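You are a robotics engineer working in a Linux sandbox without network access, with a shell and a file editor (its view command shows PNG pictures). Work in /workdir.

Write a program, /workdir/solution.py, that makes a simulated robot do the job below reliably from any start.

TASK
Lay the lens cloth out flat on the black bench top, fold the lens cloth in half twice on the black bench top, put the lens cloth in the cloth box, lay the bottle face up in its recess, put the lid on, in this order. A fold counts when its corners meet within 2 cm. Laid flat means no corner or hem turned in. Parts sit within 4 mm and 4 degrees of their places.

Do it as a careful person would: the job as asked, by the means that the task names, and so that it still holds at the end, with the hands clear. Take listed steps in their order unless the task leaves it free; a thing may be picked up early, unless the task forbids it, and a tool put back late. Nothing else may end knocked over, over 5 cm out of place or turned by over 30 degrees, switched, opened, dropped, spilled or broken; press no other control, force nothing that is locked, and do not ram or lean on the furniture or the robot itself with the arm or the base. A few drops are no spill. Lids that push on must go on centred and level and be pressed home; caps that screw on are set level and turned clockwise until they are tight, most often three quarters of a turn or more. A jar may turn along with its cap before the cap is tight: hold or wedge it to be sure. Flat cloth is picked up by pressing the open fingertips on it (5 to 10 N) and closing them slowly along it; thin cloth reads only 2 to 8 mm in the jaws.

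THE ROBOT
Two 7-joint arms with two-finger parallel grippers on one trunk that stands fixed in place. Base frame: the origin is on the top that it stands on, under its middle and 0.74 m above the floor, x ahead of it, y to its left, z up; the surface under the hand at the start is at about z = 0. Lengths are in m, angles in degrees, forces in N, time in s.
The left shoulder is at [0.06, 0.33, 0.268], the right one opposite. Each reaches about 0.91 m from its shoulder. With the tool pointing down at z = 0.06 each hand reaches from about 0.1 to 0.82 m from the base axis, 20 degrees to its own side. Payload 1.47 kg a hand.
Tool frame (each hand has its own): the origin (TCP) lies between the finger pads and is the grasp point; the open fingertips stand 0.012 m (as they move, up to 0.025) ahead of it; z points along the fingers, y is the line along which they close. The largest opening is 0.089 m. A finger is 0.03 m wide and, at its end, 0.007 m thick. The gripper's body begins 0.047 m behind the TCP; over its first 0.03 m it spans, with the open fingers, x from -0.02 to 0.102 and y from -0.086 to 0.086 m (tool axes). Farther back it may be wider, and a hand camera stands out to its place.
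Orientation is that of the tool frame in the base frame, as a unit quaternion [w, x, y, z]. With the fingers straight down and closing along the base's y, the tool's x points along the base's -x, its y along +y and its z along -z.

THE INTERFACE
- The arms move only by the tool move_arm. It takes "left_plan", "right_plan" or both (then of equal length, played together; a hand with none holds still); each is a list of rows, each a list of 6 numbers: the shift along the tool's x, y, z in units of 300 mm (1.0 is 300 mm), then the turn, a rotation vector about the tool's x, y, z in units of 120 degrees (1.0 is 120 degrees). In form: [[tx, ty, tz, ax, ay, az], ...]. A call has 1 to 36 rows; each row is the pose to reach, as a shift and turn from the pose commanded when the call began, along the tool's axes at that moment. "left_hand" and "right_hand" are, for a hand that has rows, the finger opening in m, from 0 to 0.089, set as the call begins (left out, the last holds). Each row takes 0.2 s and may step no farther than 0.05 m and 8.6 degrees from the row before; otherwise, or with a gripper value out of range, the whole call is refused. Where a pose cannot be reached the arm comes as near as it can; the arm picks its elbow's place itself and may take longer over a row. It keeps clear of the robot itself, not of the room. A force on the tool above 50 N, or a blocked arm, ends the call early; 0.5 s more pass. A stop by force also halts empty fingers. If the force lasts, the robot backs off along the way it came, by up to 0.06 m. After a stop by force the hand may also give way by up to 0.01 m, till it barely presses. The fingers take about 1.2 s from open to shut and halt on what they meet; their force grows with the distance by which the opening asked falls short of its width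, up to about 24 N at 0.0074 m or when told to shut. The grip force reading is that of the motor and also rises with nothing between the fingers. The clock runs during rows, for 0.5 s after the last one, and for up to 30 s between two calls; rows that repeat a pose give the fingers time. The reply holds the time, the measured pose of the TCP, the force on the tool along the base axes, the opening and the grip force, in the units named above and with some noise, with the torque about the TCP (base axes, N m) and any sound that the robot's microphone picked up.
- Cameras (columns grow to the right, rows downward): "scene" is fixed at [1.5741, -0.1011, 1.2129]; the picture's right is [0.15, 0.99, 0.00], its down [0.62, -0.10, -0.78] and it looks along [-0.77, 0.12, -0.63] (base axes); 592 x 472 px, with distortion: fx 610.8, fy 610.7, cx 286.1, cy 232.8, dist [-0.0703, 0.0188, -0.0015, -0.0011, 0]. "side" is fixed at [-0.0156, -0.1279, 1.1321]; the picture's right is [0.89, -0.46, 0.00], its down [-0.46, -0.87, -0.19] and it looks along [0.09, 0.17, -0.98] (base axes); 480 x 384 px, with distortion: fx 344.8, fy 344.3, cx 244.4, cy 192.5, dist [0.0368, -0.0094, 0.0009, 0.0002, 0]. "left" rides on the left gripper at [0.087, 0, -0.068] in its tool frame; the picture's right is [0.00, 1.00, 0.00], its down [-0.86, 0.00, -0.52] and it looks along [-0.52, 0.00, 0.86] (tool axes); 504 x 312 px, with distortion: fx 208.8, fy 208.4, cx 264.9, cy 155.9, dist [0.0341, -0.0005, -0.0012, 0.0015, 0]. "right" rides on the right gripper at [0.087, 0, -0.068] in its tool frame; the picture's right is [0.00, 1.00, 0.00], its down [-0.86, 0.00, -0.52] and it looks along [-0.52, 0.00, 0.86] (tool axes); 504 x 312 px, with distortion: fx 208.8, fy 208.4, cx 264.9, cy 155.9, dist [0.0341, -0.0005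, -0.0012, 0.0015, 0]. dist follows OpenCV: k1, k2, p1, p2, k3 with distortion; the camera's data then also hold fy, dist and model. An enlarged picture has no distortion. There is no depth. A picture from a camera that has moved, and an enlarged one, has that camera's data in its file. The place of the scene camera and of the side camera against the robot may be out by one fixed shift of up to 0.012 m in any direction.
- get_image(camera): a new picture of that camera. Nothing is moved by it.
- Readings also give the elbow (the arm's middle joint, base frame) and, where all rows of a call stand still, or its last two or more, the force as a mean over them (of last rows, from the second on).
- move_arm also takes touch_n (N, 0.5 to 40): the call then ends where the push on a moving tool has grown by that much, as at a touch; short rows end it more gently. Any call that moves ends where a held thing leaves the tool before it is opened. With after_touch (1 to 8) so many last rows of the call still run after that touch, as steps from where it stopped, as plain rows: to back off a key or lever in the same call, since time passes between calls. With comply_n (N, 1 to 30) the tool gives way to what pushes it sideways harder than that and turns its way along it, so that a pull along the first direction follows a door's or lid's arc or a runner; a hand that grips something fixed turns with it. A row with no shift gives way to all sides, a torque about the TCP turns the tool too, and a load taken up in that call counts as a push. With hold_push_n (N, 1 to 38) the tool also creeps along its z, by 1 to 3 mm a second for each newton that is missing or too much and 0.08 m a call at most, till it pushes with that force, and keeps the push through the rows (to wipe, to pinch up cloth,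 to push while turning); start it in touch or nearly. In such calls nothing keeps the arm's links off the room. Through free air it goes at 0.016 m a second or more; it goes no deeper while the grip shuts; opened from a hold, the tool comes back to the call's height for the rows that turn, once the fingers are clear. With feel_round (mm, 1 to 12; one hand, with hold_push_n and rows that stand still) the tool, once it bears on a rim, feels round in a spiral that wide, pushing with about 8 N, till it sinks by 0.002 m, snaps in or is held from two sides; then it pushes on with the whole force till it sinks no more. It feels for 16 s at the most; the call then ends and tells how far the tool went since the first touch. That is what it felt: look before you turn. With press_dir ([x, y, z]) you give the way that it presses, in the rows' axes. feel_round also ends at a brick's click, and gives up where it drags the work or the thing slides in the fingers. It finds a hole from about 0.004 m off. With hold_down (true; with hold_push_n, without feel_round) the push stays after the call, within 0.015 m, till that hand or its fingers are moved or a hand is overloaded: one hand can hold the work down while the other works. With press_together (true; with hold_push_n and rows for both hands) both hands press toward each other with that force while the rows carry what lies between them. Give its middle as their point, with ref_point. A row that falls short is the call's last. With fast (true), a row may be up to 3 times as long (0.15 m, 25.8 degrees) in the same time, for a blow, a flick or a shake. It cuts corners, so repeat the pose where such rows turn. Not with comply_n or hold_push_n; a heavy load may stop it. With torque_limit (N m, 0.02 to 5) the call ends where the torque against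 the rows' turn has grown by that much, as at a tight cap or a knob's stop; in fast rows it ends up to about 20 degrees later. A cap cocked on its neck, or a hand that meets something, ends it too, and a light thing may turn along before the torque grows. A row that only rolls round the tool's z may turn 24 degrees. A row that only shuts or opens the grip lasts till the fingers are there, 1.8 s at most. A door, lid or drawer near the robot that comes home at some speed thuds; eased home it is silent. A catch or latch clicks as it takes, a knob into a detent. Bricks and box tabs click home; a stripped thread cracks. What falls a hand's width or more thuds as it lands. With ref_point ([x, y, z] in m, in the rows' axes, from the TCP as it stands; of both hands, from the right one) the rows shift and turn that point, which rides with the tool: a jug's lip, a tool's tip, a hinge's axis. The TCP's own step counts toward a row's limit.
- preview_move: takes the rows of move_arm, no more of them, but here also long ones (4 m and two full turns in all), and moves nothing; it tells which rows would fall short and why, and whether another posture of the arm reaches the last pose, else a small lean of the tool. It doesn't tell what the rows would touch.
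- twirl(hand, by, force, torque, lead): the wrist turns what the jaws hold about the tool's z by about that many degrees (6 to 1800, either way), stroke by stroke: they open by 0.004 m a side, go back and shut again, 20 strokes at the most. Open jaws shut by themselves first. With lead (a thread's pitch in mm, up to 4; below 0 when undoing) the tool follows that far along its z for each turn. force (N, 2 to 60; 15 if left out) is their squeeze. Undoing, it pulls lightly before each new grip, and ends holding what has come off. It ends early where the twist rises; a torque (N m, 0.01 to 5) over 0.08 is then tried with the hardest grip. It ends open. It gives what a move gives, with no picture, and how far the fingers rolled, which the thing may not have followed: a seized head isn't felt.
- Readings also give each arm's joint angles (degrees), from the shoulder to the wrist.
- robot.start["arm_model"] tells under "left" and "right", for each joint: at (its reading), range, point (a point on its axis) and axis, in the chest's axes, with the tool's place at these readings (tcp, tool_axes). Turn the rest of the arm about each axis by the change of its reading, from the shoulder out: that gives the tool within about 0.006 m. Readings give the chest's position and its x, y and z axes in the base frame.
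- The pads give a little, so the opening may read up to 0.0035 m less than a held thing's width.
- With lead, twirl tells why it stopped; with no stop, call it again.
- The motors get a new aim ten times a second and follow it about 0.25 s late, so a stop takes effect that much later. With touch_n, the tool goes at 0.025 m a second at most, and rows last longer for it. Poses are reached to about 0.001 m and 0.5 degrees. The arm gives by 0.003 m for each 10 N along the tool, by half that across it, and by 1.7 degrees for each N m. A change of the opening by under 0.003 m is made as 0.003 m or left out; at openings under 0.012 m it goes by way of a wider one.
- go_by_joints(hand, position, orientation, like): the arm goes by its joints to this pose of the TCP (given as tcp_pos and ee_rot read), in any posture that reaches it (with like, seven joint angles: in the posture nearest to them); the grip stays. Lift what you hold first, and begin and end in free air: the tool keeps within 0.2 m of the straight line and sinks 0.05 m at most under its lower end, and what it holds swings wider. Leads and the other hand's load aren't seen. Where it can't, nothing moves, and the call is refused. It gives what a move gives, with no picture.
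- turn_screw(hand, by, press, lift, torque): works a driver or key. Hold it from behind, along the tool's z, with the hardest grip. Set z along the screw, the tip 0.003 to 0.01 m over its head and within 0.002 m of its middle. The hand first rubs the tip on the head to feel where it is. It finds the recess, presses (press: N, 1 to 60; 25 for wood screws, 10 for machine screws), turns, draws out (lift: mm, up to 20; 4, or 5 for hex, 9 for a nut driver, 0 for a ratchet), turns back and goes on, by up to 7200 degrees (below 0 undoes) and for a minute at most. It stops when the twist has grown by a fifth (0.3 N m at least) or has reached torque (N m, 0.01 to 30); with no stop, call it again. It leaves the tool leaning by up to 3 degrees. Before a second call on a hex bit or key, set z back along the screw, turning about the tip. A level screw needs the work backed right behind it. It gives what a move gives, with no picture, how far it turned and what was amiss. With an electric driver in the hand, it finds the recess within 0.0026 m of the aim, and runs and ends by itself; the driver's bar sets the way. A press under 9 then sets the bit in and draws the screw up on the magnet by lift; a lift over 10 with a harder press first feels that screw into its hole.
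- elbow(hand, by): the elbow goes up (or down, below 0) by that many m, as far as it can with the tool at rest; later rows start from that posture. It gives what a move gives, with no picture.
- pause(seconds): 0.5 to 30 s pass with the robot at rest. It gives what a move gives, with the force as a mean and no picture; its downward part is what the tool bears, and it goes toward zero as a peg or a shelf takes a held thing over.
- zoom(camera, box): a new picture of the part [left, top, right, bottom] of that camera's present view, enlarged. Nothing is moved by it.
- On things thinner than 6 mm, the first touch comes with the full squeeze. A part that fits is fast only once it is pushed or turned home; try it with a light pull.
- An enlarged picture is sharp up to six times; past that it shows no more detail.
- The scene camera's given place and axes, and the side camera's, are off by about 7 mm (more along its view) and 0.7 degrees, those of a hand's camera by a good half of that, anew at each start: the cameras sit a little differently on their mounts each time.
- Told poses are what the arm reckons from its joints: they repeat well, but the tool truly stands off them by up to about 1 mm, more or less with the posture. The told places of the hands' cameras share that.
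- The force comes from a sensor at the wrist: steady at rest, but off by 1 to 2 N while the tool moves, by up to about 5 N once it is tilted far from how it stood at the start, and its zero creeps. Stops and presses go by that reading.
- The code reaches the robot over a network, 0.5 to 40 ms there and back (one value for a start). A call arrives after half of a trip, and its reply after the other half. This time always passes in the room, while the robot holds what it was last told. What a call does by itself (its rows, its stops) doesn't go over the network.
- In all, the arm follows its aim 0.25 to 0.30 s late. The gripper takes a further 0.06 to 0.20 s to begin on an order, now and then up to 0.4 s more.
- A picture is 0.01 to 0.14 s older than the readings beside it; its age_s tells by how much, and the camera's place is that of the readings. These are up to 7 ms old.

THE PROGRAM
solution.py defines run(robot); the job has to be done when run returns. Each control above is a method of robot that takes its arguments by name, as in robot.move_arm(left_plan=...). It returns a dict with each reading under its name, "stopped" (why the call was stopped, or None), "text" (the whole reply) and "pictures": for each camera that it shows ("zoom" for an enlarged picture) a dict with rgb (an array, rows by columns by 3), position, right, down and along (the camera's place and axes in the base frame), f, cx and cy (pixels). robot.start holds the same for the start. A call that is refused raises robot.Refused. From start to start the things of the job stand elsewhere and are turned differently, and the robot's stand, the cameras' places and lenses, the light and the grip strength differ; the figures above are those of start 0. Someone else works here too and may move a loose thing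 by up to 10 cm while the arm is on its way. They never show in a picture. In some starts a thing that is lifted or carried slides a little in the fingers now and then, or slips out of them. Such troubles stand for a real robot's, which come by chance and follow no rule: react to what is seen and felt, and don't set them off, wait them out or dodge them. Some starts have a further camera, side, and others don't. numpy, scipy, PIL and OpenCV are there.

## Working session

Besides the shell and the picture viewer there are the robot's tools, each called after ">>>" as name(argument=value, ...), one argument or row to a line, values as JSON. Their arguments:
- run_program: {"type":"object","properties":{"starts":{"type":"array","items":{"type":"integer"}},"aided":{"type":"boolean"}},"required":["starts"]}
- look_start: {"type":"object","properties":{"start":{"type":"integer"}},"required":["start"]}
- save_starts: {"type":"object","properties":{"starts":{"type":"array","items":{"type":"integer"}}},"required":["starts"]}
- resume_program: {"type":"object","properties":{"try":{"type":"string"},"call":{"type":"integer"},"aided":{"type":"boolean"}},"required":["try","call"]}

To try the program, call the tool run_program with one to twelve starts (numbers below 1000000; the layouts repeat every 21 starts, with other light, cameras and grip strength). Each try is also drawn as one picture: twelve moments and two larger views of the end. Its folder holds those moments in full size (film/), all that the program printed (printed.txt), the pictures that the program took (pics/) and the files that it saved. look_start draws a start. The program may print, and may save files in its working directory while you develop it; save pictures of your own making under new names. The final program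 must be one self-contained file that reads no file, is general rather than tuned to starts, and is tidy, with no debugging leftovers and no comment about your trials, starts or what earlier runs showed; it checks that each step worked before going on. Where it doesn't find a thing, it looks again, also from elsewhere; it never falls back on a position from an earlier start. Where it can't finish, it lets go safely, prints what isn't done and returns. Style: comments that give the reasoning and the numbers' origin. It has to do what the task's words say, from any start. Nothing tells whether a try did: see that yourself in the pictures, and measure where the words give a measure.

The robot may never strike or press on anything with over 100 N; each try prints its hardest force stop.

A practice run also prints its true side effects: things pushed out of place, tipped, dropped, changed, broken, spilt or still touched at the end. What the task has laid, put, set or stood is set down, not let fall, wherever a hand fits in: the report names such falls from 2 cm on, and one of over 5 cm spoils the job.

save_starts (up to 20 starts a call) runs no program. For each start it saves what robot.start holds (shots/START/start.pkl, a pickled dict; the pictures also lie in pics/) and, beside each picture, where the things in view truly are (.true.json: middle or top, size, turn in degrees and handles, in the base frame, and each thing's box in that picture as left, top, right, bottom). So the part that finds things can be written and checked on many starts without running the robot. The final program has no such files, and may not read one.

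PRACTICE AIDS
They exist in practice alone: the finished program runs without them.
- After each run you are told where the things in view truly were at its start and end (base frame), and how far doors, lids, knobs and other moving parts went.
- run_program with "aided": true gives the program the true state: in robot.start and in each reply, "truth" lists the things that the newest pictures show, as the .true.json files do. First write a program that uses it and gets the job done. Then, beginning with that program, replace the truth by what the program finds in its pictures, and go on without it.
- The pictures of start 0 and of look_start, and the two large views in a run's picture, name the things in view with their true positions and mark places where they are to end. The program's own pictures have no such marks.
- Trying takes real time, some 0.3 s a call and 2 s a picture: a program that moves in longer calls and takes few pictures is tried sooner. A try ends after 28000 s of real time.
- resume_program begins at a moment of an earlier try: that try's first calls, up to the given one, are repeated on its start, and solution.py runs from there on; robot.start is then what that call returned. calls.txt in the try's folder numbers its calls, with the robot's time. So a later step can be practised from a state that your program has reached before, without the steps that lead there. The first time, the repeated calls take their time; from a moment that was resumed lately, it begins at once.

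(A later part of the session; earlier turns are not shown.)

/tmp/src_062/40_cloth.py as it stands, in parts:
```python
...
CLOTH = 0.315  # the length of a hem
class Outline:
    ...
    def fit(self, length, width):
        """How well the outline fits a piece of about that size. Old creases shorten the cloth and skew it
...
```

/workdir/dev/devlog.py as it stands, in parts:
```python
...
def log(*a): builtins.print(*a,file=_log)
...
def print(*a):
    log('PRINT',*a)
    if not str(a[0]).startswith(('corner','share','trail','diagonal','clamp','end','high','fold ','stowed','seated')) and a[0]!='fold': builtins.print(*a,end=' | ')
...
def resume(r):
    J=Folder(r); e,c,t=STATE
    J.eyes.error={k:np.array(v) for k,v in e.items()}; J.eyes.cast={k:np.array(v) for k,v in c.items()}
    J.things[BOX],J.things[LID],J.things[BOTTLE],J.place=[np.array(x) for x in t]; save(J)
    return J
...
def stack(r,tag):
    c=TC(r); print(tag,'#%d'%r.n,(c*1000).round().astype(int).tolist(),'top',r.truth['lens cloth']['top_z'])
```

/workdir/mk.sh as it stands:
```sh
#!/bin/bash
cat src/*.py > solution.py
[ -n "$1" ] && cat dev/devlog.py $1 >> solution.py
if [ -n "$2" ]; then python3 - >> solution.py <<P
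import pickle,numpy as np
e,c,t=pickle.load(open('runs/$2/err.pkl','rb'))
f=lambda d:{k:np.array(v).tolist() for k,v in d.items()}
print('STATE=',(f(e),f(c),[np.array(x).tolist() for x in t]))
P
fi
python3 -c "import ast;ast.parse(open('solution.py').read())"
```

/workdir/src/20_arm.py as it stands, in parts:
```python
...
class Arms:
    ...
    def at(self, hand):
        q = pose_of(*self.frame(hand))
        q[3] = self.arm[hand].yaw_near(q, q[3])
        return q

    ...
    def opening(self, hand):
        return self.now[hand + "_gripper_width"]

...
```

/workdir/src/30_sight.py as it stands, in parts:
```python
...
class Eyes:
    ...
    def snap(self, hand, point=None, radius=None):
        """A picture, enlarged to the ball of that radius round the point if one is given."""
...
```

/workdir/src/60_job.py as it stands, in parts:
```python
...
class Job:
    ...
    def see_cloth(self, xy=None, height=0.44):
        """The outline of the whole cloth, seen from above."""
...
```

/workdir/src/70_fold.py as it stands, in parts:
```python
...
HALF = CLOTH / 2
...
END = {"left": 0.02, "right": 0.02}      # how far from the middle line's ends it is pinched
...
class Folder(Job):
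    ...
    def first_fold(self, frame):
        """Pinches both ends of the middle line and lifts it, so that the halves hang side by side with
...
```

```bash
cd /workdir && sed -n 743,772p runs/067_start111/log.txt | cut -c1-190; grep -n "END" src/70_fold.py
```

```text
[#324 536s real 1302] zoom {'camera': 'right', 'box': [184, 42, 345, 202]}
   cloth [[0.475, -0.169, 0.005], [0.166, -0.154, 0.001], [0.176, 0.163, 0.001], [0.49, 0.138, 0.002]] 1.0 top 0.008
PRINT corner [0.175 0.165] 3 0
BEGIN first_fold 324
[#325 539s real 1305] go_by_joints {}
     right [ 0.42  -0.45   0.261  0.115 -0.114 -0.115] F [-0.7, 0.3, -0.1] w 0.0888 0.1 j [-15, -18, -2, 130, 0, 68, -17]
[#326 541s real 1307] go_by_joints {}
     right [ 0.188  0.009  0.12  -2.635 -0.109  0.232] F [-0.1, 0.3, -0.5] w 0.0888 0.0 j [58, -10, 11, 147, 2, 43, 69]
[#327 544s real 1309] go_by_joints {}
     left [ 0.464 -0.004  0.121 -2.75  -0.003 -0.115] F [-0.4, -0.5, -0.3] w 0.0396 0.0 j [38, 17, 1, 113, 0, 49, 37]
[#328 546s real 1310] move_arm {'left_plan': 3, 'right_plan': 3, 'left_hand': 0.04, 'right_hand': 0.04}
     left [ 0.463 -0.006  0.04  -2.75  -0.003 -0.115] F [-0.8, -0.3, -0.1] w 0.0396 0.0 j [38, 26, 1, 115, -1, 38, 37]
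     right [ 0.189  0.008  0.04  -2.75  -0.229  0.005] F [-0.2, 0.5, -0.4] w 0.0403 0.0 j [56, 2, 12, 151, -1, 26, 72]
[#329 548s real 1313] move_arm {'left_plan': 1, 'right_plan': 1, 'touch_n': 4}
     left [ 0.463 -0.006  0.026 -2.75  -0.003 -0.115] F [-0.5, -0.3, 0.2] w 0.0396 0.1 j [38, 27, 1, 115, -1, 36, 37]
     right [ 0.189  0.008  0.026 -3.093  0.337 -0.238] F [-0.4, 0.0, 0.9] w 0.0403 0.1 j [56, 5, 12, 151, -1, 23, 73]
   !! ["stopped in row 1 (left hand): the force on the tool changed by as much as was asked; the commanded pose now lies on the row's line, as far along as the tool got"]
[#330 549s real 1319] move_arm {'left_plan': 3, 'right_plan': 3, 'hold_push_n': 8, 'left_hand': 0.04, 'right_hand': 0.04}
     left [ 0.464 -0.007  0.026 -3.093 -0.334  0.353] F [-1.6, 1.0, 8.7] w 0.0399 1.4 j [38, 27, 1, 115, -1, 35, 37]
     right [ 0.189  0.01   0.026 -2.864  0.22  -0.349] F [-0.4, 0.5, 6.9] w 0.0399 1.4 j [56, 5, 12, 151, -2, 23, 73]
[#331 550s real 1323] move_arm {'left_plan': 1, 'right_plan': 1, 'hold_push_n': 8, 'left_hand': 0.03, 'right_hand': 0.03}
     left [ 0.465 -0.007  0.027 -3.093 -0.566  0.244] F [-0.1, 0.2, 7.4] w 0.0284 1.6 j [38, 27, 1, 116, -1, 35, 37]
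     right [ 0.189  0.01   0.027 -2.979  0.217 -0.464] F [0.1, -0.4, 7.2] w 0.029 0.8 j [56, 5, 12, 151, -2, 23, 73]
[#332 556s real 1343] move_arm {'left_plan': 1, 'right_plan': 1, 'hold_push_n': 8, 'left_hand': 0.014, 'right_hand': 0.014}
     left [ 0.465 -0.007  0.027 -3.208 -0.226  0.121] F [-1.0, 0.8, 7.8] w 0.0112 1.0 j [38, 27, 1, 115, -1, 36, 37]
     right [ 0.19   0.011  0.027 -2.979  0.335 -0.352] F [0.0, -0.3, 9.1] w 0.0125 0.1 j [56, 5, 12, 151, -1, 23, 73]
[#333 562s real 1359] move_arm {'left_plan': 1, 'right_plan': 1, 'hold_push_n': 8, 'left_hand': 0.0, 'right_hand': 0.0}
     left [ 0.464 -0.009  0.027 -2.979 -0.332  0.467] F [-1.2, -1.7, 8.4] w 0.0026 3.9 j [38, 27, 1, 115, 0, 35, 37]
     right [ 0.19   0.01   0.026 -2.979  0.097 -0.69 ] F [0.5, 0.3, 6.2] w 0.0026 9.2 j [56, 5, 12, 151, -1, 22, 73]
[#334 563s real 1362] move_arm {'left_plan': 1, 'right_plan': 1, 'left_hand': 0.009, 'right_hand': 0.009}
7:END = {"left": 0.02, "right": 0.02}      # how far from the middle line's ends it is pinched
72:        spots = {h: (middle + (HALF - END[h]) * SIDE[h] * towards(line), line) for h in HANDS}
81:            return {h: pose((BENCH_FRONT - 0.012 - END["left"] - span * (h == "right"), self.lane - along), z) for h in HANDS}
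```

View /workdir/runs/068_start111/film.png

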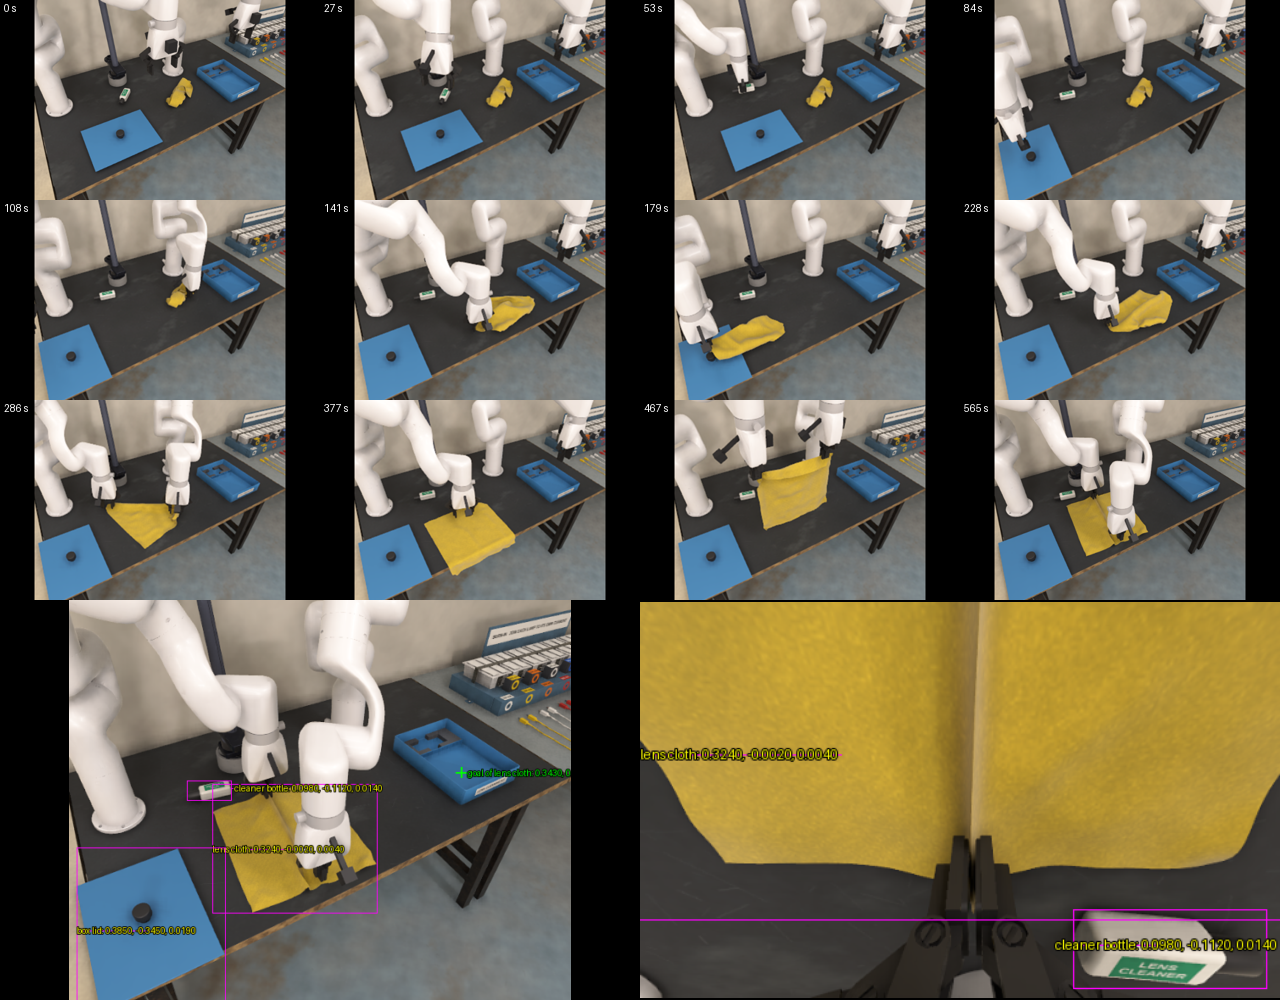

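```bash
cd /workdir && cat > dev/f5.py <<'E'
def main(r):
    J=resume(r); A=J.arms
    END['left']=0.02
    f=J.see_cloth().fit(CLOTH,CLOTH).frame
    sq=J._squeeze
    def squeeze(hands,o,**k):
        if o==0.03: J.eyes.snap('left',A.at('left')[:3]*[1,1,0],0.07)
        sq(hands,o,**k); J.eyes.snap('left',A.at('left')[:3]*[1,1,0],0.07); print('w',o,A.opening('left'),A.opening('right'))
    J._squeeze=squeeze
    p=J.pinch
    def pinch(*a):
        x=p(*a); J.eyes.snap('left',A.at('left')[:3]*[1,1,0],0.07); return x
    J.pinch=pinch
    J.first_fold(f)
    o=J.see_cloth(np.array([0.3425,J.lane]),0.42); fit=o.fit(CLOTH,HALF); print('fit',round(fit.stray,4),(fit.gaps*1000).round(),(fit.excess*1000).round()); stack(r,'f1')
E
./mk.sh dev/f5.py 067_start111
```

```text
(no output)
```

>>> resume_program(
  try="067_start111",
  call=323,
  aided=true,
)

```text
start 111: the program ran to its end; ended at 588 s after 32 calls; force stops 0; side effects: none; picture: runs/069_start111/film.png
truly, at the start (base frame, m): lens cloth middle [0.273, 0.23, 0.021], its own corners [[0.326, 0.176, 0.001], [0.271, 0.2, 0.001], [0.196, 0.344, 0.001], [0.317, 0.267, 0.006]], 19% lying open; black bench top top [0.165, 0.18, 0.0], turned 90.0 degrees; cloth box top [0.343, 0.53, 0.004], turned 90.0 degrees; cleaner bottle middle [0.152, -0.027, 0.014], turned -43.0 degrees; box lid middle [0.375, -0.14, 0.019], turned 179.0 degrees; cloth box middle [0.305, 0.53, 0.025], turned 90.0 degrees
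truly, at the end (base frame, m): lens cloth middle [0.35, -0.06, 0.004], its own corners [[0.517, -0.009, 0.003], [0.203, 0.017, 0.002], [0.192, 0.019, 0.001], [0.502, 0.015, 0.001]], 49% lying open; black bench top top [0.165, 0.18, 0.0], turned 90.0 degrees; cloth box top [0.343, 0.53, 0.004], turned 90.0 degrees; cleaner bottle middle [0.098, -0.112, 0.014], turned -100.0 degrees; box lid middle [0.385, -0.345, 0.019], turned 90.0 degrees; cloth box middle [0.305, 0.53, 0.025], turned 90.0 degrees
w 0.03 0.029 0.029 | w 0.014 0.0119 0.0129 | w 0.0 0.0036 0.0026 | w 0.009 0.0079 0.0092 | w 0.0 0.002 0.0026 | fit 0.0081 [9. 3. 1. 3.] [-4.  3.  4. -7.] | f1 #32 [[517, -9, 3], [203, 17, 2], [192, 19, 1], [502, 15, 1]] top 0.028 |
```

```bash
cd /workdir && cat > dev/m2.py <<'E'
import cv2,glob,sys,numpy as np
fs=sorted(glob.glob('runs/%s/s*_%s.png'%(sys.argv[1],sys.argv[2] if len(sys.argv)>2 else '*')))
ims=[]
for f in fs:
    im=cv2.imread(f); im=cv2.resize(im,(400,400)); cv2.putText(im,f.split('/')[-1],(2,14),0,0.5,(0,0,255)); ims.append(im)
while len(ims)%4: ims.append(ims[0]*0)
cv2.imwrite('/tmp/a.png',np.vstack([np.hstack(ims[i:i+4]) for i in range(0,len(ims),4)]))
E
python3 dev/m2.py $(ls runs | tail -1)
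```

```text
(no output)
```

View /tmp/a.png

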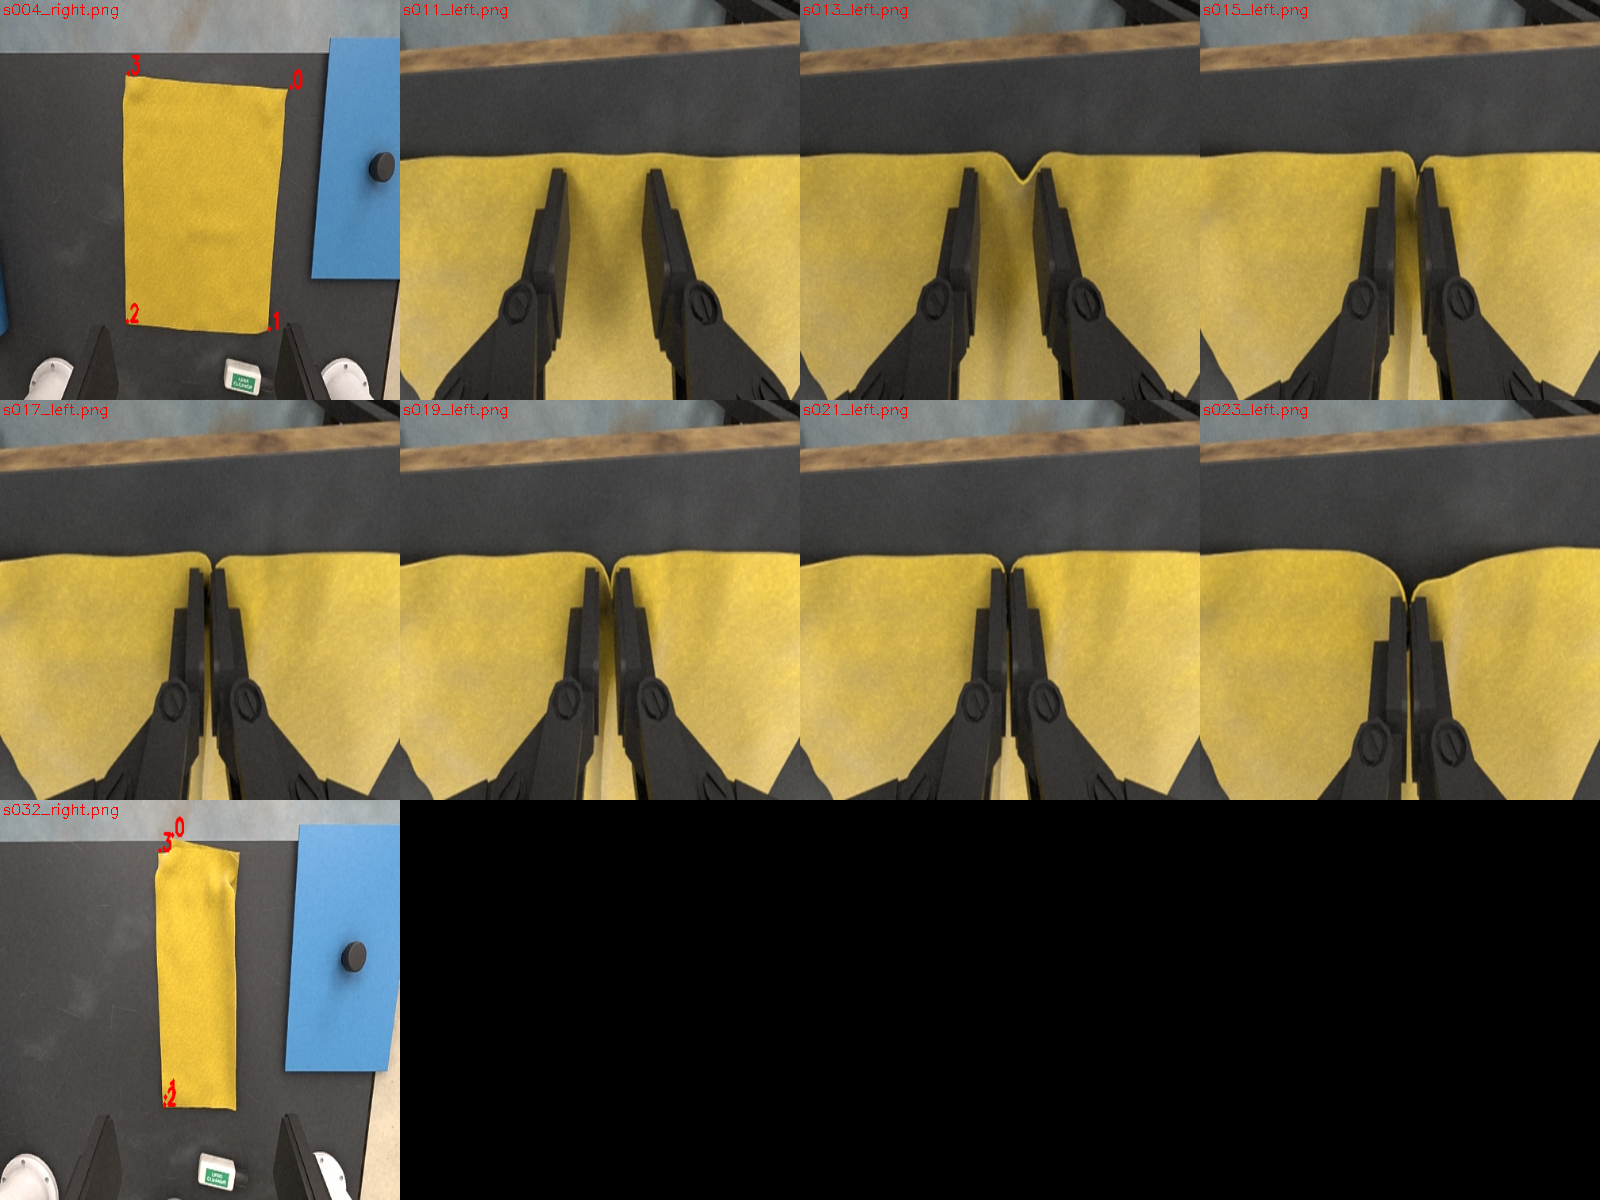

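```bash
cd /workdir && cat > dev/t62.py <<'E'
import re,glob,numpy as np,ast
R=[]
for d in sorted(glob.glob('runs/06[2-7]_start*')):
    L=open(d+'/log.txt').read().split('\n'); last=None; flat=None
    for i,l in enumerate(L):
        m=re.match(r'   cloth (\[\[.*\]\])',l)
        if m: last=np.array(ast.literal_eval(m.group(1)))*1000
        if l.startswith('BEGIN first_fold'):
            flat=last; W={};P={}; pr=False
            for x in L[i:i+90]:
                if "_hand': 0.014" in x and 'hold_push' in x: pr=True
                m=re.match(r'     (left|right) \[(.*?)\].* w (\S+) (\S+)',x)
                if m:
                    q=np.array(m.group(2).split(),float)
                    if pr and m.group(1) not in P: P[m.group(1)]=q*1000
                    if 0.19<q[2]<0.2 and m.group(1) not in W: W[m.group(1)]=float(m.group(3))*1000
        if l.startswith('PRINT TRUE miss') and flat is not None:
            mid=flat.mean(0); nm=[('F' if p[0]>mid[0] else 'N')+('L' if p[1]>mid[1] else 'R') for p in flat]
            if len(W)==2 and len(set(nm))==4:
                c={n:flat[k] for k,n in enumerate(nm)}; e={n:last[k] for k,n in enumerate(nm)}
                F=(c['FL']+c['FR'])[:2]/2; N=(c['NL']+c['NR'])[:2]/2; u=(F-N)/np.linalg.norm(F-N); n=np.array([-u[1],u[0]])
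                for h,end,M in (('left','F',F),('right','N',N)):
                    R.append((end,(P[h][:2]-M)@n,W[h],e[end+'L'][1]-e[end+'R'][1],np.linalg.norm(c[end+'L'][:2]-c[end+'R'][:2]),d[5:],'A' if nm.index(end+'L')%2 else 'B'))
            flat=None
for end in 'FN':
    print(end)
    for r in sorted([r for r in R if r[0]==end],key=lambda r:r[1]): print('  off %5.1f w %.1f top longer by %4.0f  hem %3.0f %s L=%s'%r[1:])
E
python3 dev/t62.py
```

```text
F
  off  -7.1 w 2.3 top longer by   21  hem 298 063_start66 L=B
  off  -6.0 w 2.3 top longer by   10  hem 305 062_start60 L=B
  off  -4.5 w 2.9 top longer by   15  hem 302 063_start71 L=B
  off  -4.3 w 2.4 top longer by   11  hem 303 065_start85 L=B
  off  -3.4 w 2.9 top longer by    6  hem 308 062_start60 L=B
  off  -2.9 w 2.3 top longer by    6  hem 309 062_start57 L=A
  off  -2.0 w 2.9 top longer by    6  hem 299 063_start70 L=B
  off  -1.0 w 2.4 top longer by    3  hem 304 066_start96 L=B
  off  -0.8 w 2.3 top longer by    5  hem 310 066_start91 L=B
  off  -0.7 w 2.9 top longer by    1  hem 306 062_start65 L=B
  off  -0.4 w 2.4 top longer by    4  hem 309 066_start95 L=A
  off  -0.4 w 2.8 top longer by    5  hem 308 062_start58 L=A
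  off   0.0 w 2.8 top longer by    8  hem 302 066_start101 L=A
  off   0.2 w 2.9 top longer by    5  hem 308 065_start82 L=A
  off   0.5 w 2.7 top longer by    5  hem 312 067_start103 L=B
  off   0.7 w 2.4 top longer by    4  hem 301 062_start63 L=A
  off   0.7 w 2.9 top longer by    2  hem 309 065_start84 L=B
  off   0.8 w 2.4 top longer by   21  hem 297 062_start54 L=A
  off   0.9 w 2.9 top longer by    2  hem 305 062_start62 L=A
  off   1.1 w 2.8 top longer by    3  hem 304 063_start68 L=A
  off   1.3 w 2.4 top longer by   10  hem 306 067_start109 L=B
  off   1.6 w 2.3 top longer by    8  hem 304 067_start105 L=A
  off   1.7 w 2.0 top longer by   26  hem 311 066_start93 L=A
  off   1.7 w 2.7 top longer by   22  hem 305 065_start89 L=B
  off   1.9 w 2.2 top longer by    4  hem 304 062_start64 L=A
  off   1.9 w 2.9 top longer by    3  hem 309 067_start108 L=B
  off   2.2 w 2.7 top longer by    1  hem 304 063_start73 L=B
  off   2.6 w 2.3 top longer by    4  hem 302 065_start79 L=A
  off   2.6 w 2.8 top longer by    6  hem 303 062_start55 L=A
  off   3.2 w 2.7 top longer by   -1  hem 307 067_start106 L=B
  off   3.3 w 2.3 top longer by   10  hem 308 063_start75 L=A
  off   3.4 w 2.7 top longer by   14  hem 298 062_start61 L=A
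  off   3.8 w 2.7 top longer by    7  hem 309 066_start90 L=A
  off   3.8 w 2.2 top longer by   -1  hem 310 063_start76 L=A
  off   3.8 w 2.4 top longer by   34  hem 306 067_start107 L=A
  off   3.9 w 2.1 top longer by    8  hem 303 066_start92 L=A
  off   4.1 w 2.7 top longer by    7  hem 297 065_start80 L=A
  off   4.2 w 2.8 top longer by    0  hem 305 065_start88 L=A
  off   5.1 w 2.9 top longer by    3  hem 310 063_start67 L=A
  off   5.3 w 2.0 top longer by    7  hem 311 067_start112 L=A
  off   5.4 w 2.9 top longer by    7  hem 307 067_start113 L=A
  off   5.5 w 2.9 top longer by    6  hem 307 066_start100 L=A
  off   5.5 w 2.0 top longer by    7  hem 310 066_start98 L=A
  off   5.6 w 2.7 top longer by    2  hem 300 063_start73 L=A
  off   5.7 w 2.4 top longer by    2  hem 303 063_start72 L=A
  off   6.2 w 2.5 top longer by    3  hem 306 067_start102 L=A
  off   6.6 w 2.4 top longer by  -19  hem 307 063_start67 L=A
  off   7.3 w 2.8 top longer by    1  hem 306 063_start69 L=A
  off   7.4 w 2.0 top longer by    0  hem 307 067_start111 L=A
  off   8.0 w 2.7 top longer by  -11  hem 297 065_start81 L=A
  off   8.0 w 2.0 top longer by    3  hem 305 066_start93 L=A
  off   8.9 w 2.9 top longer by   -2  hem 308 066_start99 L=A
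  off   9.8 w 2.3 top longer by  -33  hem 301 063_start75 L=A
N
  off  -3.4 w 2.3 top longer by   16  hem 301 066_start93 L=B
  off  -1.1 w 2.3 top longer by    4  hem 313 062_start57 L=B
  off  -0.8 w 2.7 top longer by   12  hem 301 065_start81 L=B
  off  -0.7 w 2.8 top longer by    4  hem 311 062_start63 L=B
  off  -0.6 w 2.8 top longer by    7  hem 308 062_start58 L=B
  off   0.3 w 2.9 top longer by    2  hem 314 062_start54 L=B
  off   0.5 w 2.4 top longer by   20  hem 308 065_start82 L=B
  off   0.7 w 2.9 top longer by    4  hem 314 062_start65 L=A
  off   1.1 w 2.2 top longer by    7  hem 312 062_start64 L=B
  off   1.7 w 2.9 top longer by    5  hem 304 062_start60 L=A
  off   1.9 w 2.3 top longer by    5  hem 314 063_start68 L=B
  off   1.9 w 2.4 top longer by   35  hem 312 067_start107 L=B
  off   2.0 w 2.3 top longer by    6  hem 315 067_start105 L=B
  off   2.0 w 2.4 top longer by    4  hem 315 063_start71 L=A
  off   2.0 w 2.5 top longer by    7  hem 315 067_start102 L=B
  off   2.0 w 2.5 top longer by    5  hem 313 066_start92 L=B
  off   2.3 w 2.8 top longer by    2  hem 312 065_start88 L=B
  off   2.5 w 2.8 top longer by    5  hem 307 066_start101 L=B
  off   2.6 w 2.9 top longer by   -1  hem 312 062_start62 L=B
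  off   2.7 w 2.7 top longer by    5  hem 314 066_start91 L=A
  off   2.9 w 2.6 top longer by    6  hem 309 066_start100 L=B
  off   2.9 w 2.4 top longer by    7  hem 304 063_start67 L=B
  off   2.9 w 2.8 top longer by    4  hem 315 062_start55 L=B
  off   3.0 w 2.9 top longer by    7  hem 310 062_start60 L=A
  off   3.1 w 2.9 top longer by    5  hem 316 067_start113 L=B
  off   3.3 w 2.4 top longer by    8  hem 315 063_start72 L=B
  off   3.4 w 2.8 top longer by   -1  hem 301 066_start98 L=B
  off   3.6 w 2.5 top longer by    7  hem 314 062_start61 L=B
  off   4.0 w 2.3 top longer by    5  hem 311 066_start90 L=B
  off   4.0 w 2.4 top longer by    4  hem 314 065_start85 L=A
  off   4.1 w 2.9 top longer by    6  hem 307 063_start75 L=B
  off   4.2 w 2.4 top longer by    9  hem 313 063_start73 L=B
  off   4.3 w 2.3 top longer by    1  hem 313 067_start103 L=A
  off   4.4 w 2.4 top longer by    3  hem 312 063_start69 L=B
  off   4.5 w 2.4 top longer by    9  hem 313 066_start95 L=B
  off   4.5 w 2.7 top longer by    3  hem 316 065_start80 L=B
  off   4.7 w 2.2 top longer by   -3  hem 307 063_start76 L=B
  off   4.7 w 2.9 top longer by    5  hem 316 065_start79 L=B
  off   4.9 w 2.7 top longer by    7  hem 313 063_start73 L=A
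  off   5.3 w 7.2 top longer by  -18  hem 309 066_start93 L=B
  off   5.3 w 2.4 top longer by    5  hem 315 067_start109 L=A
  off   5.4 w 2.4 top longer by    3  hem 311 063_start67 L=B
  off   5.6 w 2.9 top longer by    2  hem 313 066_start99 L=B
  off   6.3 w 2.9 top longer by    5  hem 307 065_start84 L=A
  off   6.3 w 2.9 top longer by    4  hem 313 066_start96 L=A
  off   6.4 w 2.4 top longer by    2  hem 316 067_start106 L=A
  off   6.9 w 2.3 top longer by    2  hem 308 063_start66 L=A
  off   7.0 w 2.4 top longer by    4  hem 317 063_start70 L=A
  off   7.4 w 2.9 top longer by   14  hem 309 063_start75 L=B
  off   7.7 w 2.6 top longer by    2  hem 317 067_start111 L=B
  off   7.7 w 2.7 top longer by   -2  hem 310 065_start89 L=A
  off   8.1 w 2.6 top longer by    3  hem 314 067_start112 L=B
  off   9.6 w 2.9 top longer by    5  hem 302 067_start108 L=A
```

```bash
cd /workdir && ls && wc -l src/*.py && cat mk.sh && cat src/70_fold.py
```

```text
bak
dev
log.txt
mk.sh
pics
runs
shots
solution.py
src
src_v1
start0
tmp
   126 src/10_geometry.py
   410 src/20_arm.py
   323 src/30_sight.py
    77 src/40_cloth.py
   237 src/50_rigid.py
   588 src/60_job.py
   223 src/70_fold.py
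    15 src/80_run.py
  1999 total
#!/bin/bash
cat src/*.py > solution.py
[ -n "$1" ] && cat dev/devlog.py $1 >> solution.py
if [ -n "$2" ]; then python3 - >> solution.py <<P
import pickle,numpy as np
e,c,t=pickle.load(open('runs/$2/err.pkl','rb'))
f=lambda d:{k:np.array(v).tolist() for k,v in d.items()}
print('STATE=',(f(e),f(c),[np.array(x).tolist() for x in t]))
P
fi
python3 -c "import ast;ast.parse(open('solution.py').read())"
# ------------------------------------------------------------------ folding
HALF = CLOTH / 2
BOX_FLOOR = 0.004
OVERHANG = 0.032     # so much of the folded cloth juts over the bench's edge to be taken by its faces
ASKEW = 55           # the fingers come at a corner by so many degrees from the side: only so can they lie level
BITE = OVERHANG - 0.004
END = {"left": 0.02, "right": 0.02}      # how far from the middle line's ends it is pinched
INSET = {"left": 0.016, "right": 0.025}  # how far from the cloth's side the fingertips reach in


def clamp_pose(hand, point, slope, yaw=0.0, opening=0.0):
    """The pose of a hand that holds a front corner of the cloth, which rises into the jaws by slope
    degrees. The point is that corner of the lower fingertip which lies deepest under the cloth."""
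    side = SIDE[hand]
    upright = rotation(pose((0, 0), 0, side * (ASKEW - 90), 90 * towards(side * ASKEW)))
    rot = Rot.from_euler("yz", [-slope, yaw], degrees=True) * upright
    length = TIPS_DOWN - 0.055 + np.sqrt(0.055 ** 2 - (opening / 2 - 0.0085) ** 2)  # the fingers swing on links
    return pose_of(point - rot.apply([-0.015, -side * opening / 2, length]), rot)


class Folder(Job):
    """A pinch from above gets the top layer only. So once the cloth is folded, it is slid over the
    bench's edge, and all layers are clamped there by their faces."""

    def at_edge(self, hand, y, stops, opening, **options):
        """Moves the lower fingertip through these stops (beyond the bench's edge, above its top)."""
        way = [clamp_pose(hand, np.array([BENCH_FRONT + out, y, z]), 10, 0, opening) for out, z in stops]
        if dist(self.arms.at(hand)[:3], way[0][:3]) > 0.12:
            self.arms.hop(hand, self.arms.arm[hand].eased(raised(way[0], 0.11)))
        self.arms.move({hand: way}, grip=opening, exact=True, **options)

    def shelf(self, y):
        """Sets the left hand's lower finger before the edge, so that the loose corners slide on to it and do not droop."""
        self.at_edge("left", y, [(0.02, 0.03)], 0.04, rest=3)
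        self.at_edge("left", y, [(0.015, -0.005), (0.003, -0.005)], 0.04, step=0.02)

    def scoop(self, hand, y):
        """Brings the lower finger up under the drooping edge of the cloth."""
        self.at_edge(hand, y, [(0.045, 0.02)], 0.07, rest=2)
        self.at_edge(hand, y, [(0.045, -0.04), (0.005, -0.04)], 0.07, step=0.025)
        self.at_edge(hand, y, [(0.005, -0.028), (0.012, -0.012), (0.012, 0.002), (0.004, 0.002)], 0.07, step=0.01)

    def clamp(self, hand, y, layers):
        """Closes the upper finger down on the lower one, in steps, so that the lower one stays put.
        If it misses a layer, the cloth is scooped up again."""
        for attempt in range(3):
            if attempt:
                self.at_edge(hand, y, [(0.004, 0.002)], 0.04)
                self.at_edge(hand, y, [(0.045, 0.002)], 0.04, step=0.015)
                self.scoop(hand, y)
            for opening in (0.055, 0.04, 0.03, 0.016, 0.0):
                if opening < self.arms.opening(hand) + 0.002:
                    self.at_edge(hand, y, [(0.004, 0.002)], opening, rest=1 if opening else 3)
            print("clamp", hand, self.arms.opening(hand))
            # each layer adds some 0.9 mm, give or take half of that; far more is a bunch
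            if self.arms.rehearsing or 0.0004 + 0.0007 * layers < self.arms.opening(hand) < 0.008:
                return
        raise Trouble("not all layers are in the fingers")

    def unclamp(self, hands, outward):
        arms = self.arms
        arms.grip(hands, 0.016)
        arms.move({h: [shifted(raised(arms.at(h), arms.at(h)[2] + up), out * outward) for out, up in ((0.035, 0.02), (0.035, 0.08))]
                   for h in hands}, step=0.015)

    def first_fold(self, frame):
        """Pinches both ends of the middle line and lifts it, so that the halves hang side by side with
        their hems level, and lays them down together."""
        arms = self.arms
        line = wrap(frame[2], 90)
        middle = frame[:2] + 0.003 * towards(line + 90)  # the half that comes to lie on top gains twice as much
        spots = {h: (middle + (HALF - END[h]) * SIDE[h] * towards(line), line) for h in HANDS}
        self.park()
        for h in ("right", "left"):
            arms.hop(h, raised(arms.grasp_pose(h, *spots[h]), 0.12))
        if not self.pinch(spots, 0.04):
            raise Slip("the cloth could not be pinched")
        span = dist(arms.at("left")[:2], arms.at("right")[:2])

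        def pair(along, z):
            return {h: pose((BENCH_FRONT - 0.012 - END["left"] - span * (h == "right"), self.lane - along), z) for h in HANDS}

        # The hems touch down on a shallow slope, as long as the box allows, so that the bench strokes them outwards.
        start = max(-0.16, self.lane + 0.045 - corners_of(self.things[BOX], *BOX.size[:2])[:, 1].min())
        arms.rise(HANDS, HALF + 0.04, step=0.02)
        arms.move(pair(start, HALF + 0.03), step=0.02, rest=3)
        course = [(start + 0.008, HALF + 0.013), (-0.075, HALF - 0.012), (0.02, 0.052), (HALF / 2 - 0.015, 0.034)]
        arms.move({h: [pair(along, z)[h] for along, z in course] for h in HANDS}, step=0.02)
        arms.grip(HANDS, 0.014)  # opened wider, the inner fingers would push the top layer along
        arms.move({h: [pair(HALF / 2 - 0.005, z)[h] for z in (0.06, 0.14)] for h in HANDS}, step=0.02)

    def second_fold(self, frame):
        """Clamps the front end, trails the cloth on to the bench so that its other end lies at the front,
        and lays the held end on that."""
        arms = self.arms
        hems, _, _, crease = corners_of(np.r_[frame[:2], wrap(frame[2], 180)], CLOTH, HALF)
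        lane = hems[1] - HALF / 2
        self.park()
        self.shelf(hems[1] - INSET["left"])
        # pressed next to the crease, both layers move as one
        self.press("right", pose(crease + [-0.045, 0.042], 0), 0.06, 4)
        arms.move({"right": shifted(arms.at("right"), [BENCH_FRONT + OVERHANG - hems[0], 0])}, step=0.005, exact=True, hold_push_n=4)
        arms.rise(["right"], 0.12)
        self.clamp("left", hems[1] - INSET["left"], 2)
        self.scoop("right", hems[1] - HALF + INSET["right"])
        self.clamp("right", hems[1] - HALF + INSET["right"], 2)

        def go(*stops, y=lane, yaw=0.0, **options):
            arms.move({h: [clamp_pose(h, np.r_[(x, y) + (HALF / 2 - INSET[h]) * towards(yaw + 90 * SIDE[h]), z], slope, yaw)
                           for x, z, slope in stops] for h in HANDS}, exact=True, **options)

        edge, hang = BENCH_FRONT, CLOTH - BITE
        go((edge - 0.005, 0.04, 35), (edge - 0.03, 0.1, 60), (edge - 0.05, 0.18, 80), (edge - 0.03, hang + 0.03, 90), step=0.025)
        go((edge + 0.02, hang + 0.02, 90), step=0.015, rest=2)
        go((edge + 0.02, hang - 0.02, 90), (edge - 0.10, 0.19, 90), (edge - 0.16, 0.17, 84), step=0.025)
        for back, slope in ((0.196, 80), (0.216, 77), (0.236, 74), (0.256, 70)):  # until the far end is on the bench
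            go((edge - back, 0.16, slope), step=0.02, rest=1)
            points = Outline(self.eyes.snap("right", np.array([edge - 0.07, lane, 0]), 0.12)).points
            if points[:, 0].max() < edge - 0.002:
                break
        end = points[(np.abs(points[:, 1] - lane) < 0.055) & (points[:, 0] > points[:, 0].max() - 0.03)]
        slope, x = np.polyfit(end[:, 1] - lane, end[:, 0], 1)
        sides = points[np.abs(points[:, 0] - x + 0.04) < 0.01, 1]
        y, yaw = (sides.min() + sides.max()) / 2, -np.degrees(np.arctan(slope))
        print("end", np.array([x, y, yaw, np.ptp(sides)]))
        # In the box the upper layers will fall back along the diagonal; they get half of that as a head start.
        go((x - 0.13, 0.125, 80), (x - 0.055, 0.05, 50), (x - BITE - 0.002, 0.02, 40), y=y + 0.007, yaw=yaw, step=0.02)
        self.unclamp(HANDS, towards(yaw))

    def stow(self, frame):
        """Clamps the four loose corners, so that the folded cloth hangs by its diagonal, and trails it into the box."""
        arms = self.arms
        box = self.porter.locate(BOX, "left").frame
        self.park()
        y = max(corners_of(frame, HALF, HALF), key=sum)[1]
        self.shelf(y - INSET["left"])
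        # Folded twice it is stiff enough to be pushed by its back, which keeps the layers together.
        q = pose((frame[0] - HALF / 2 - 0.035, frame[1]), 0.04, 0)
        arms.hop("right", raised(q, 0.12))
        arms.move({"right": raised(q, 0.03)}, grip=0.08, rest=2)
        arms.move({"right": raised(q, 0.005)}, exact=True, touch_n=3)
        q = raised(arms.at("right"), arms.at("right")[2] + 0.001)
        arms.move({"right": [q, np.r_[BENCH_FRONT + OVERHANG - HALF - 0.005, q[1:]]]}, step=0.008, exact=True)
        self.clamp("left", y - INSET["left"], 4)
        back = shifted(arms.at("right"), [-0.01, 0])
        arms.move({"right": [back, raised(back, 0.12)]})
        arms.park("right")
        corner, diagonal = np.array([BENCH_FRONT + OVERHANG, y]), HALF * np.sqrt(2)
        hang = diagonal - 0.03
        # the clamp is a little off the diagonal, so the trail is too
        middle, way = box[:2] + (COMPARTMENT + 0.007) * towards(box[2]) - 0.009 * towards(box[2] + 90), box[2] + 50

        def over(along, z, tilt=0.0):
            return tip_pose(middle + along * towards(way), z + BOX_FLOOR, way - 90, tilt * towards(way))

        arms.move({"left": [tip_pose(corner - back * towards(45), z, ASKEW - 90, tilt * towards(ASKEW))
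                            for back, z, tilt in ((0.04, 0.04, 55), (0.09, 0.12, 20), (0.14, hang + 0.02, 0), (0.14, hang + 0.08, 0))]}, step=0.02)
        arms.move({"left": over(-0.06, hang + 0.08)}, step=0.02, rest=2)
        with arms.working_on(BOX):
            arms.move({"left": over(-0.115, hang + 0.015)}, step=0.015, rest=1)
            arms.move({"left": [over(-0.10, hang - 0.01), over(0.03, 0.06, 15), over(diagonal / 2 - 0.037, 0.025, 20)]}, step=0.015)
            arms.grip(["left"], 0.016)
            arms.move({"left": [over(diagonal / 2 - 0.027, z, 20) for z in (0.06, 0.12)]}, step=0.015)

    def check_fold(self, outline, length, width):
        """The frame of a well folded cloth of that size. Layers that miss each other make the outline
        too large, and corners that are turned in leave a gap."""
        fit = outline.fit(length, width)
        print("fold", fit.frame, round(fit.stray, 4), (fit.gaps * 1000).round(), (fit.excess * 1000).round())
        if max(fit.stray, *fit.gaps, *fit.excess) > 0.0135 or fit.excess.min() < -0.026:
            raise Trouble("the fold is not neat")
        return fit.frame

    def see_fold(self, length):
        """The frame of the cloth, folded to that length, once all of it lies on the bench."""
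        place = np.array([BENCH_FRONT - 0.015 - length / 2, self.lane])
        outline = self.see_cloth(place, 0.42)
        if outline.points[:, 0].max() > BENCH_FRONT + 0.002:
            self.draw(outline, np.array([min(place[0] - length / 2 - outline.points[:, 0].min(), -0.01), 0]))
            outline = self.see_cloth(place, 0.42)
        frame = self.check_fold(outline, length, HALF)
        if abs(wrap(frame[2], 90 if length == HALF else 180)) > 10:
            raise Trouble("the fold does not face the bench's edge")
        return frame

    def from_fold(self, length, step):
        """Checks the fold and does the next step. A mishap at the edge mostly leaves the fold as it was."""
        for _ in range(3):
            frame = self.see_fold(length)
            try:
                return step(frame)
            except Trouble as trouble:
                print(f"taking up the folded cloth: {trouble}")
                self.recover()
        raise Trouble("the folded cloth could not be taken up")

    def see_stowed(self):
        box = self.porter.locate(BOX, "left").frame
        middle = box[:2] + COMPARTMENT * towards(box[2])
        frame = self.check_fold(Outline(self.eyes.look("left", middle, 0.36, 0.16, box[2]), BOX_FLOOR + 0.006), HALF, HALF)
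        print("stowed", frame[:2] - middle)
        if dist(frame[:2], middle) > 0.03:
            raise Trouble("the cloth is not in its compartment")

    def pack_cloth(self):
        for _ in range(5):
            frame = self.flatten()
            try:
                self.first_fold(frame)
                self.from_fold(CLOTH, self.second_fold)
                self.from_fold(HALF, self.stow)
                return self.see_stowed()
            except Trouble as trouble:
                print(f"folding the cloth: {trouble}")
                self.recover()
        raise Trouble("the cloth would not fold")

    def pack_bottle(self):
        self.porter.install(BOTTLE, self.place)
        del self.things[BOTTLE]

    def close_box(self):
        self.porter.install(LID, self.place - [0, 0.02])
```

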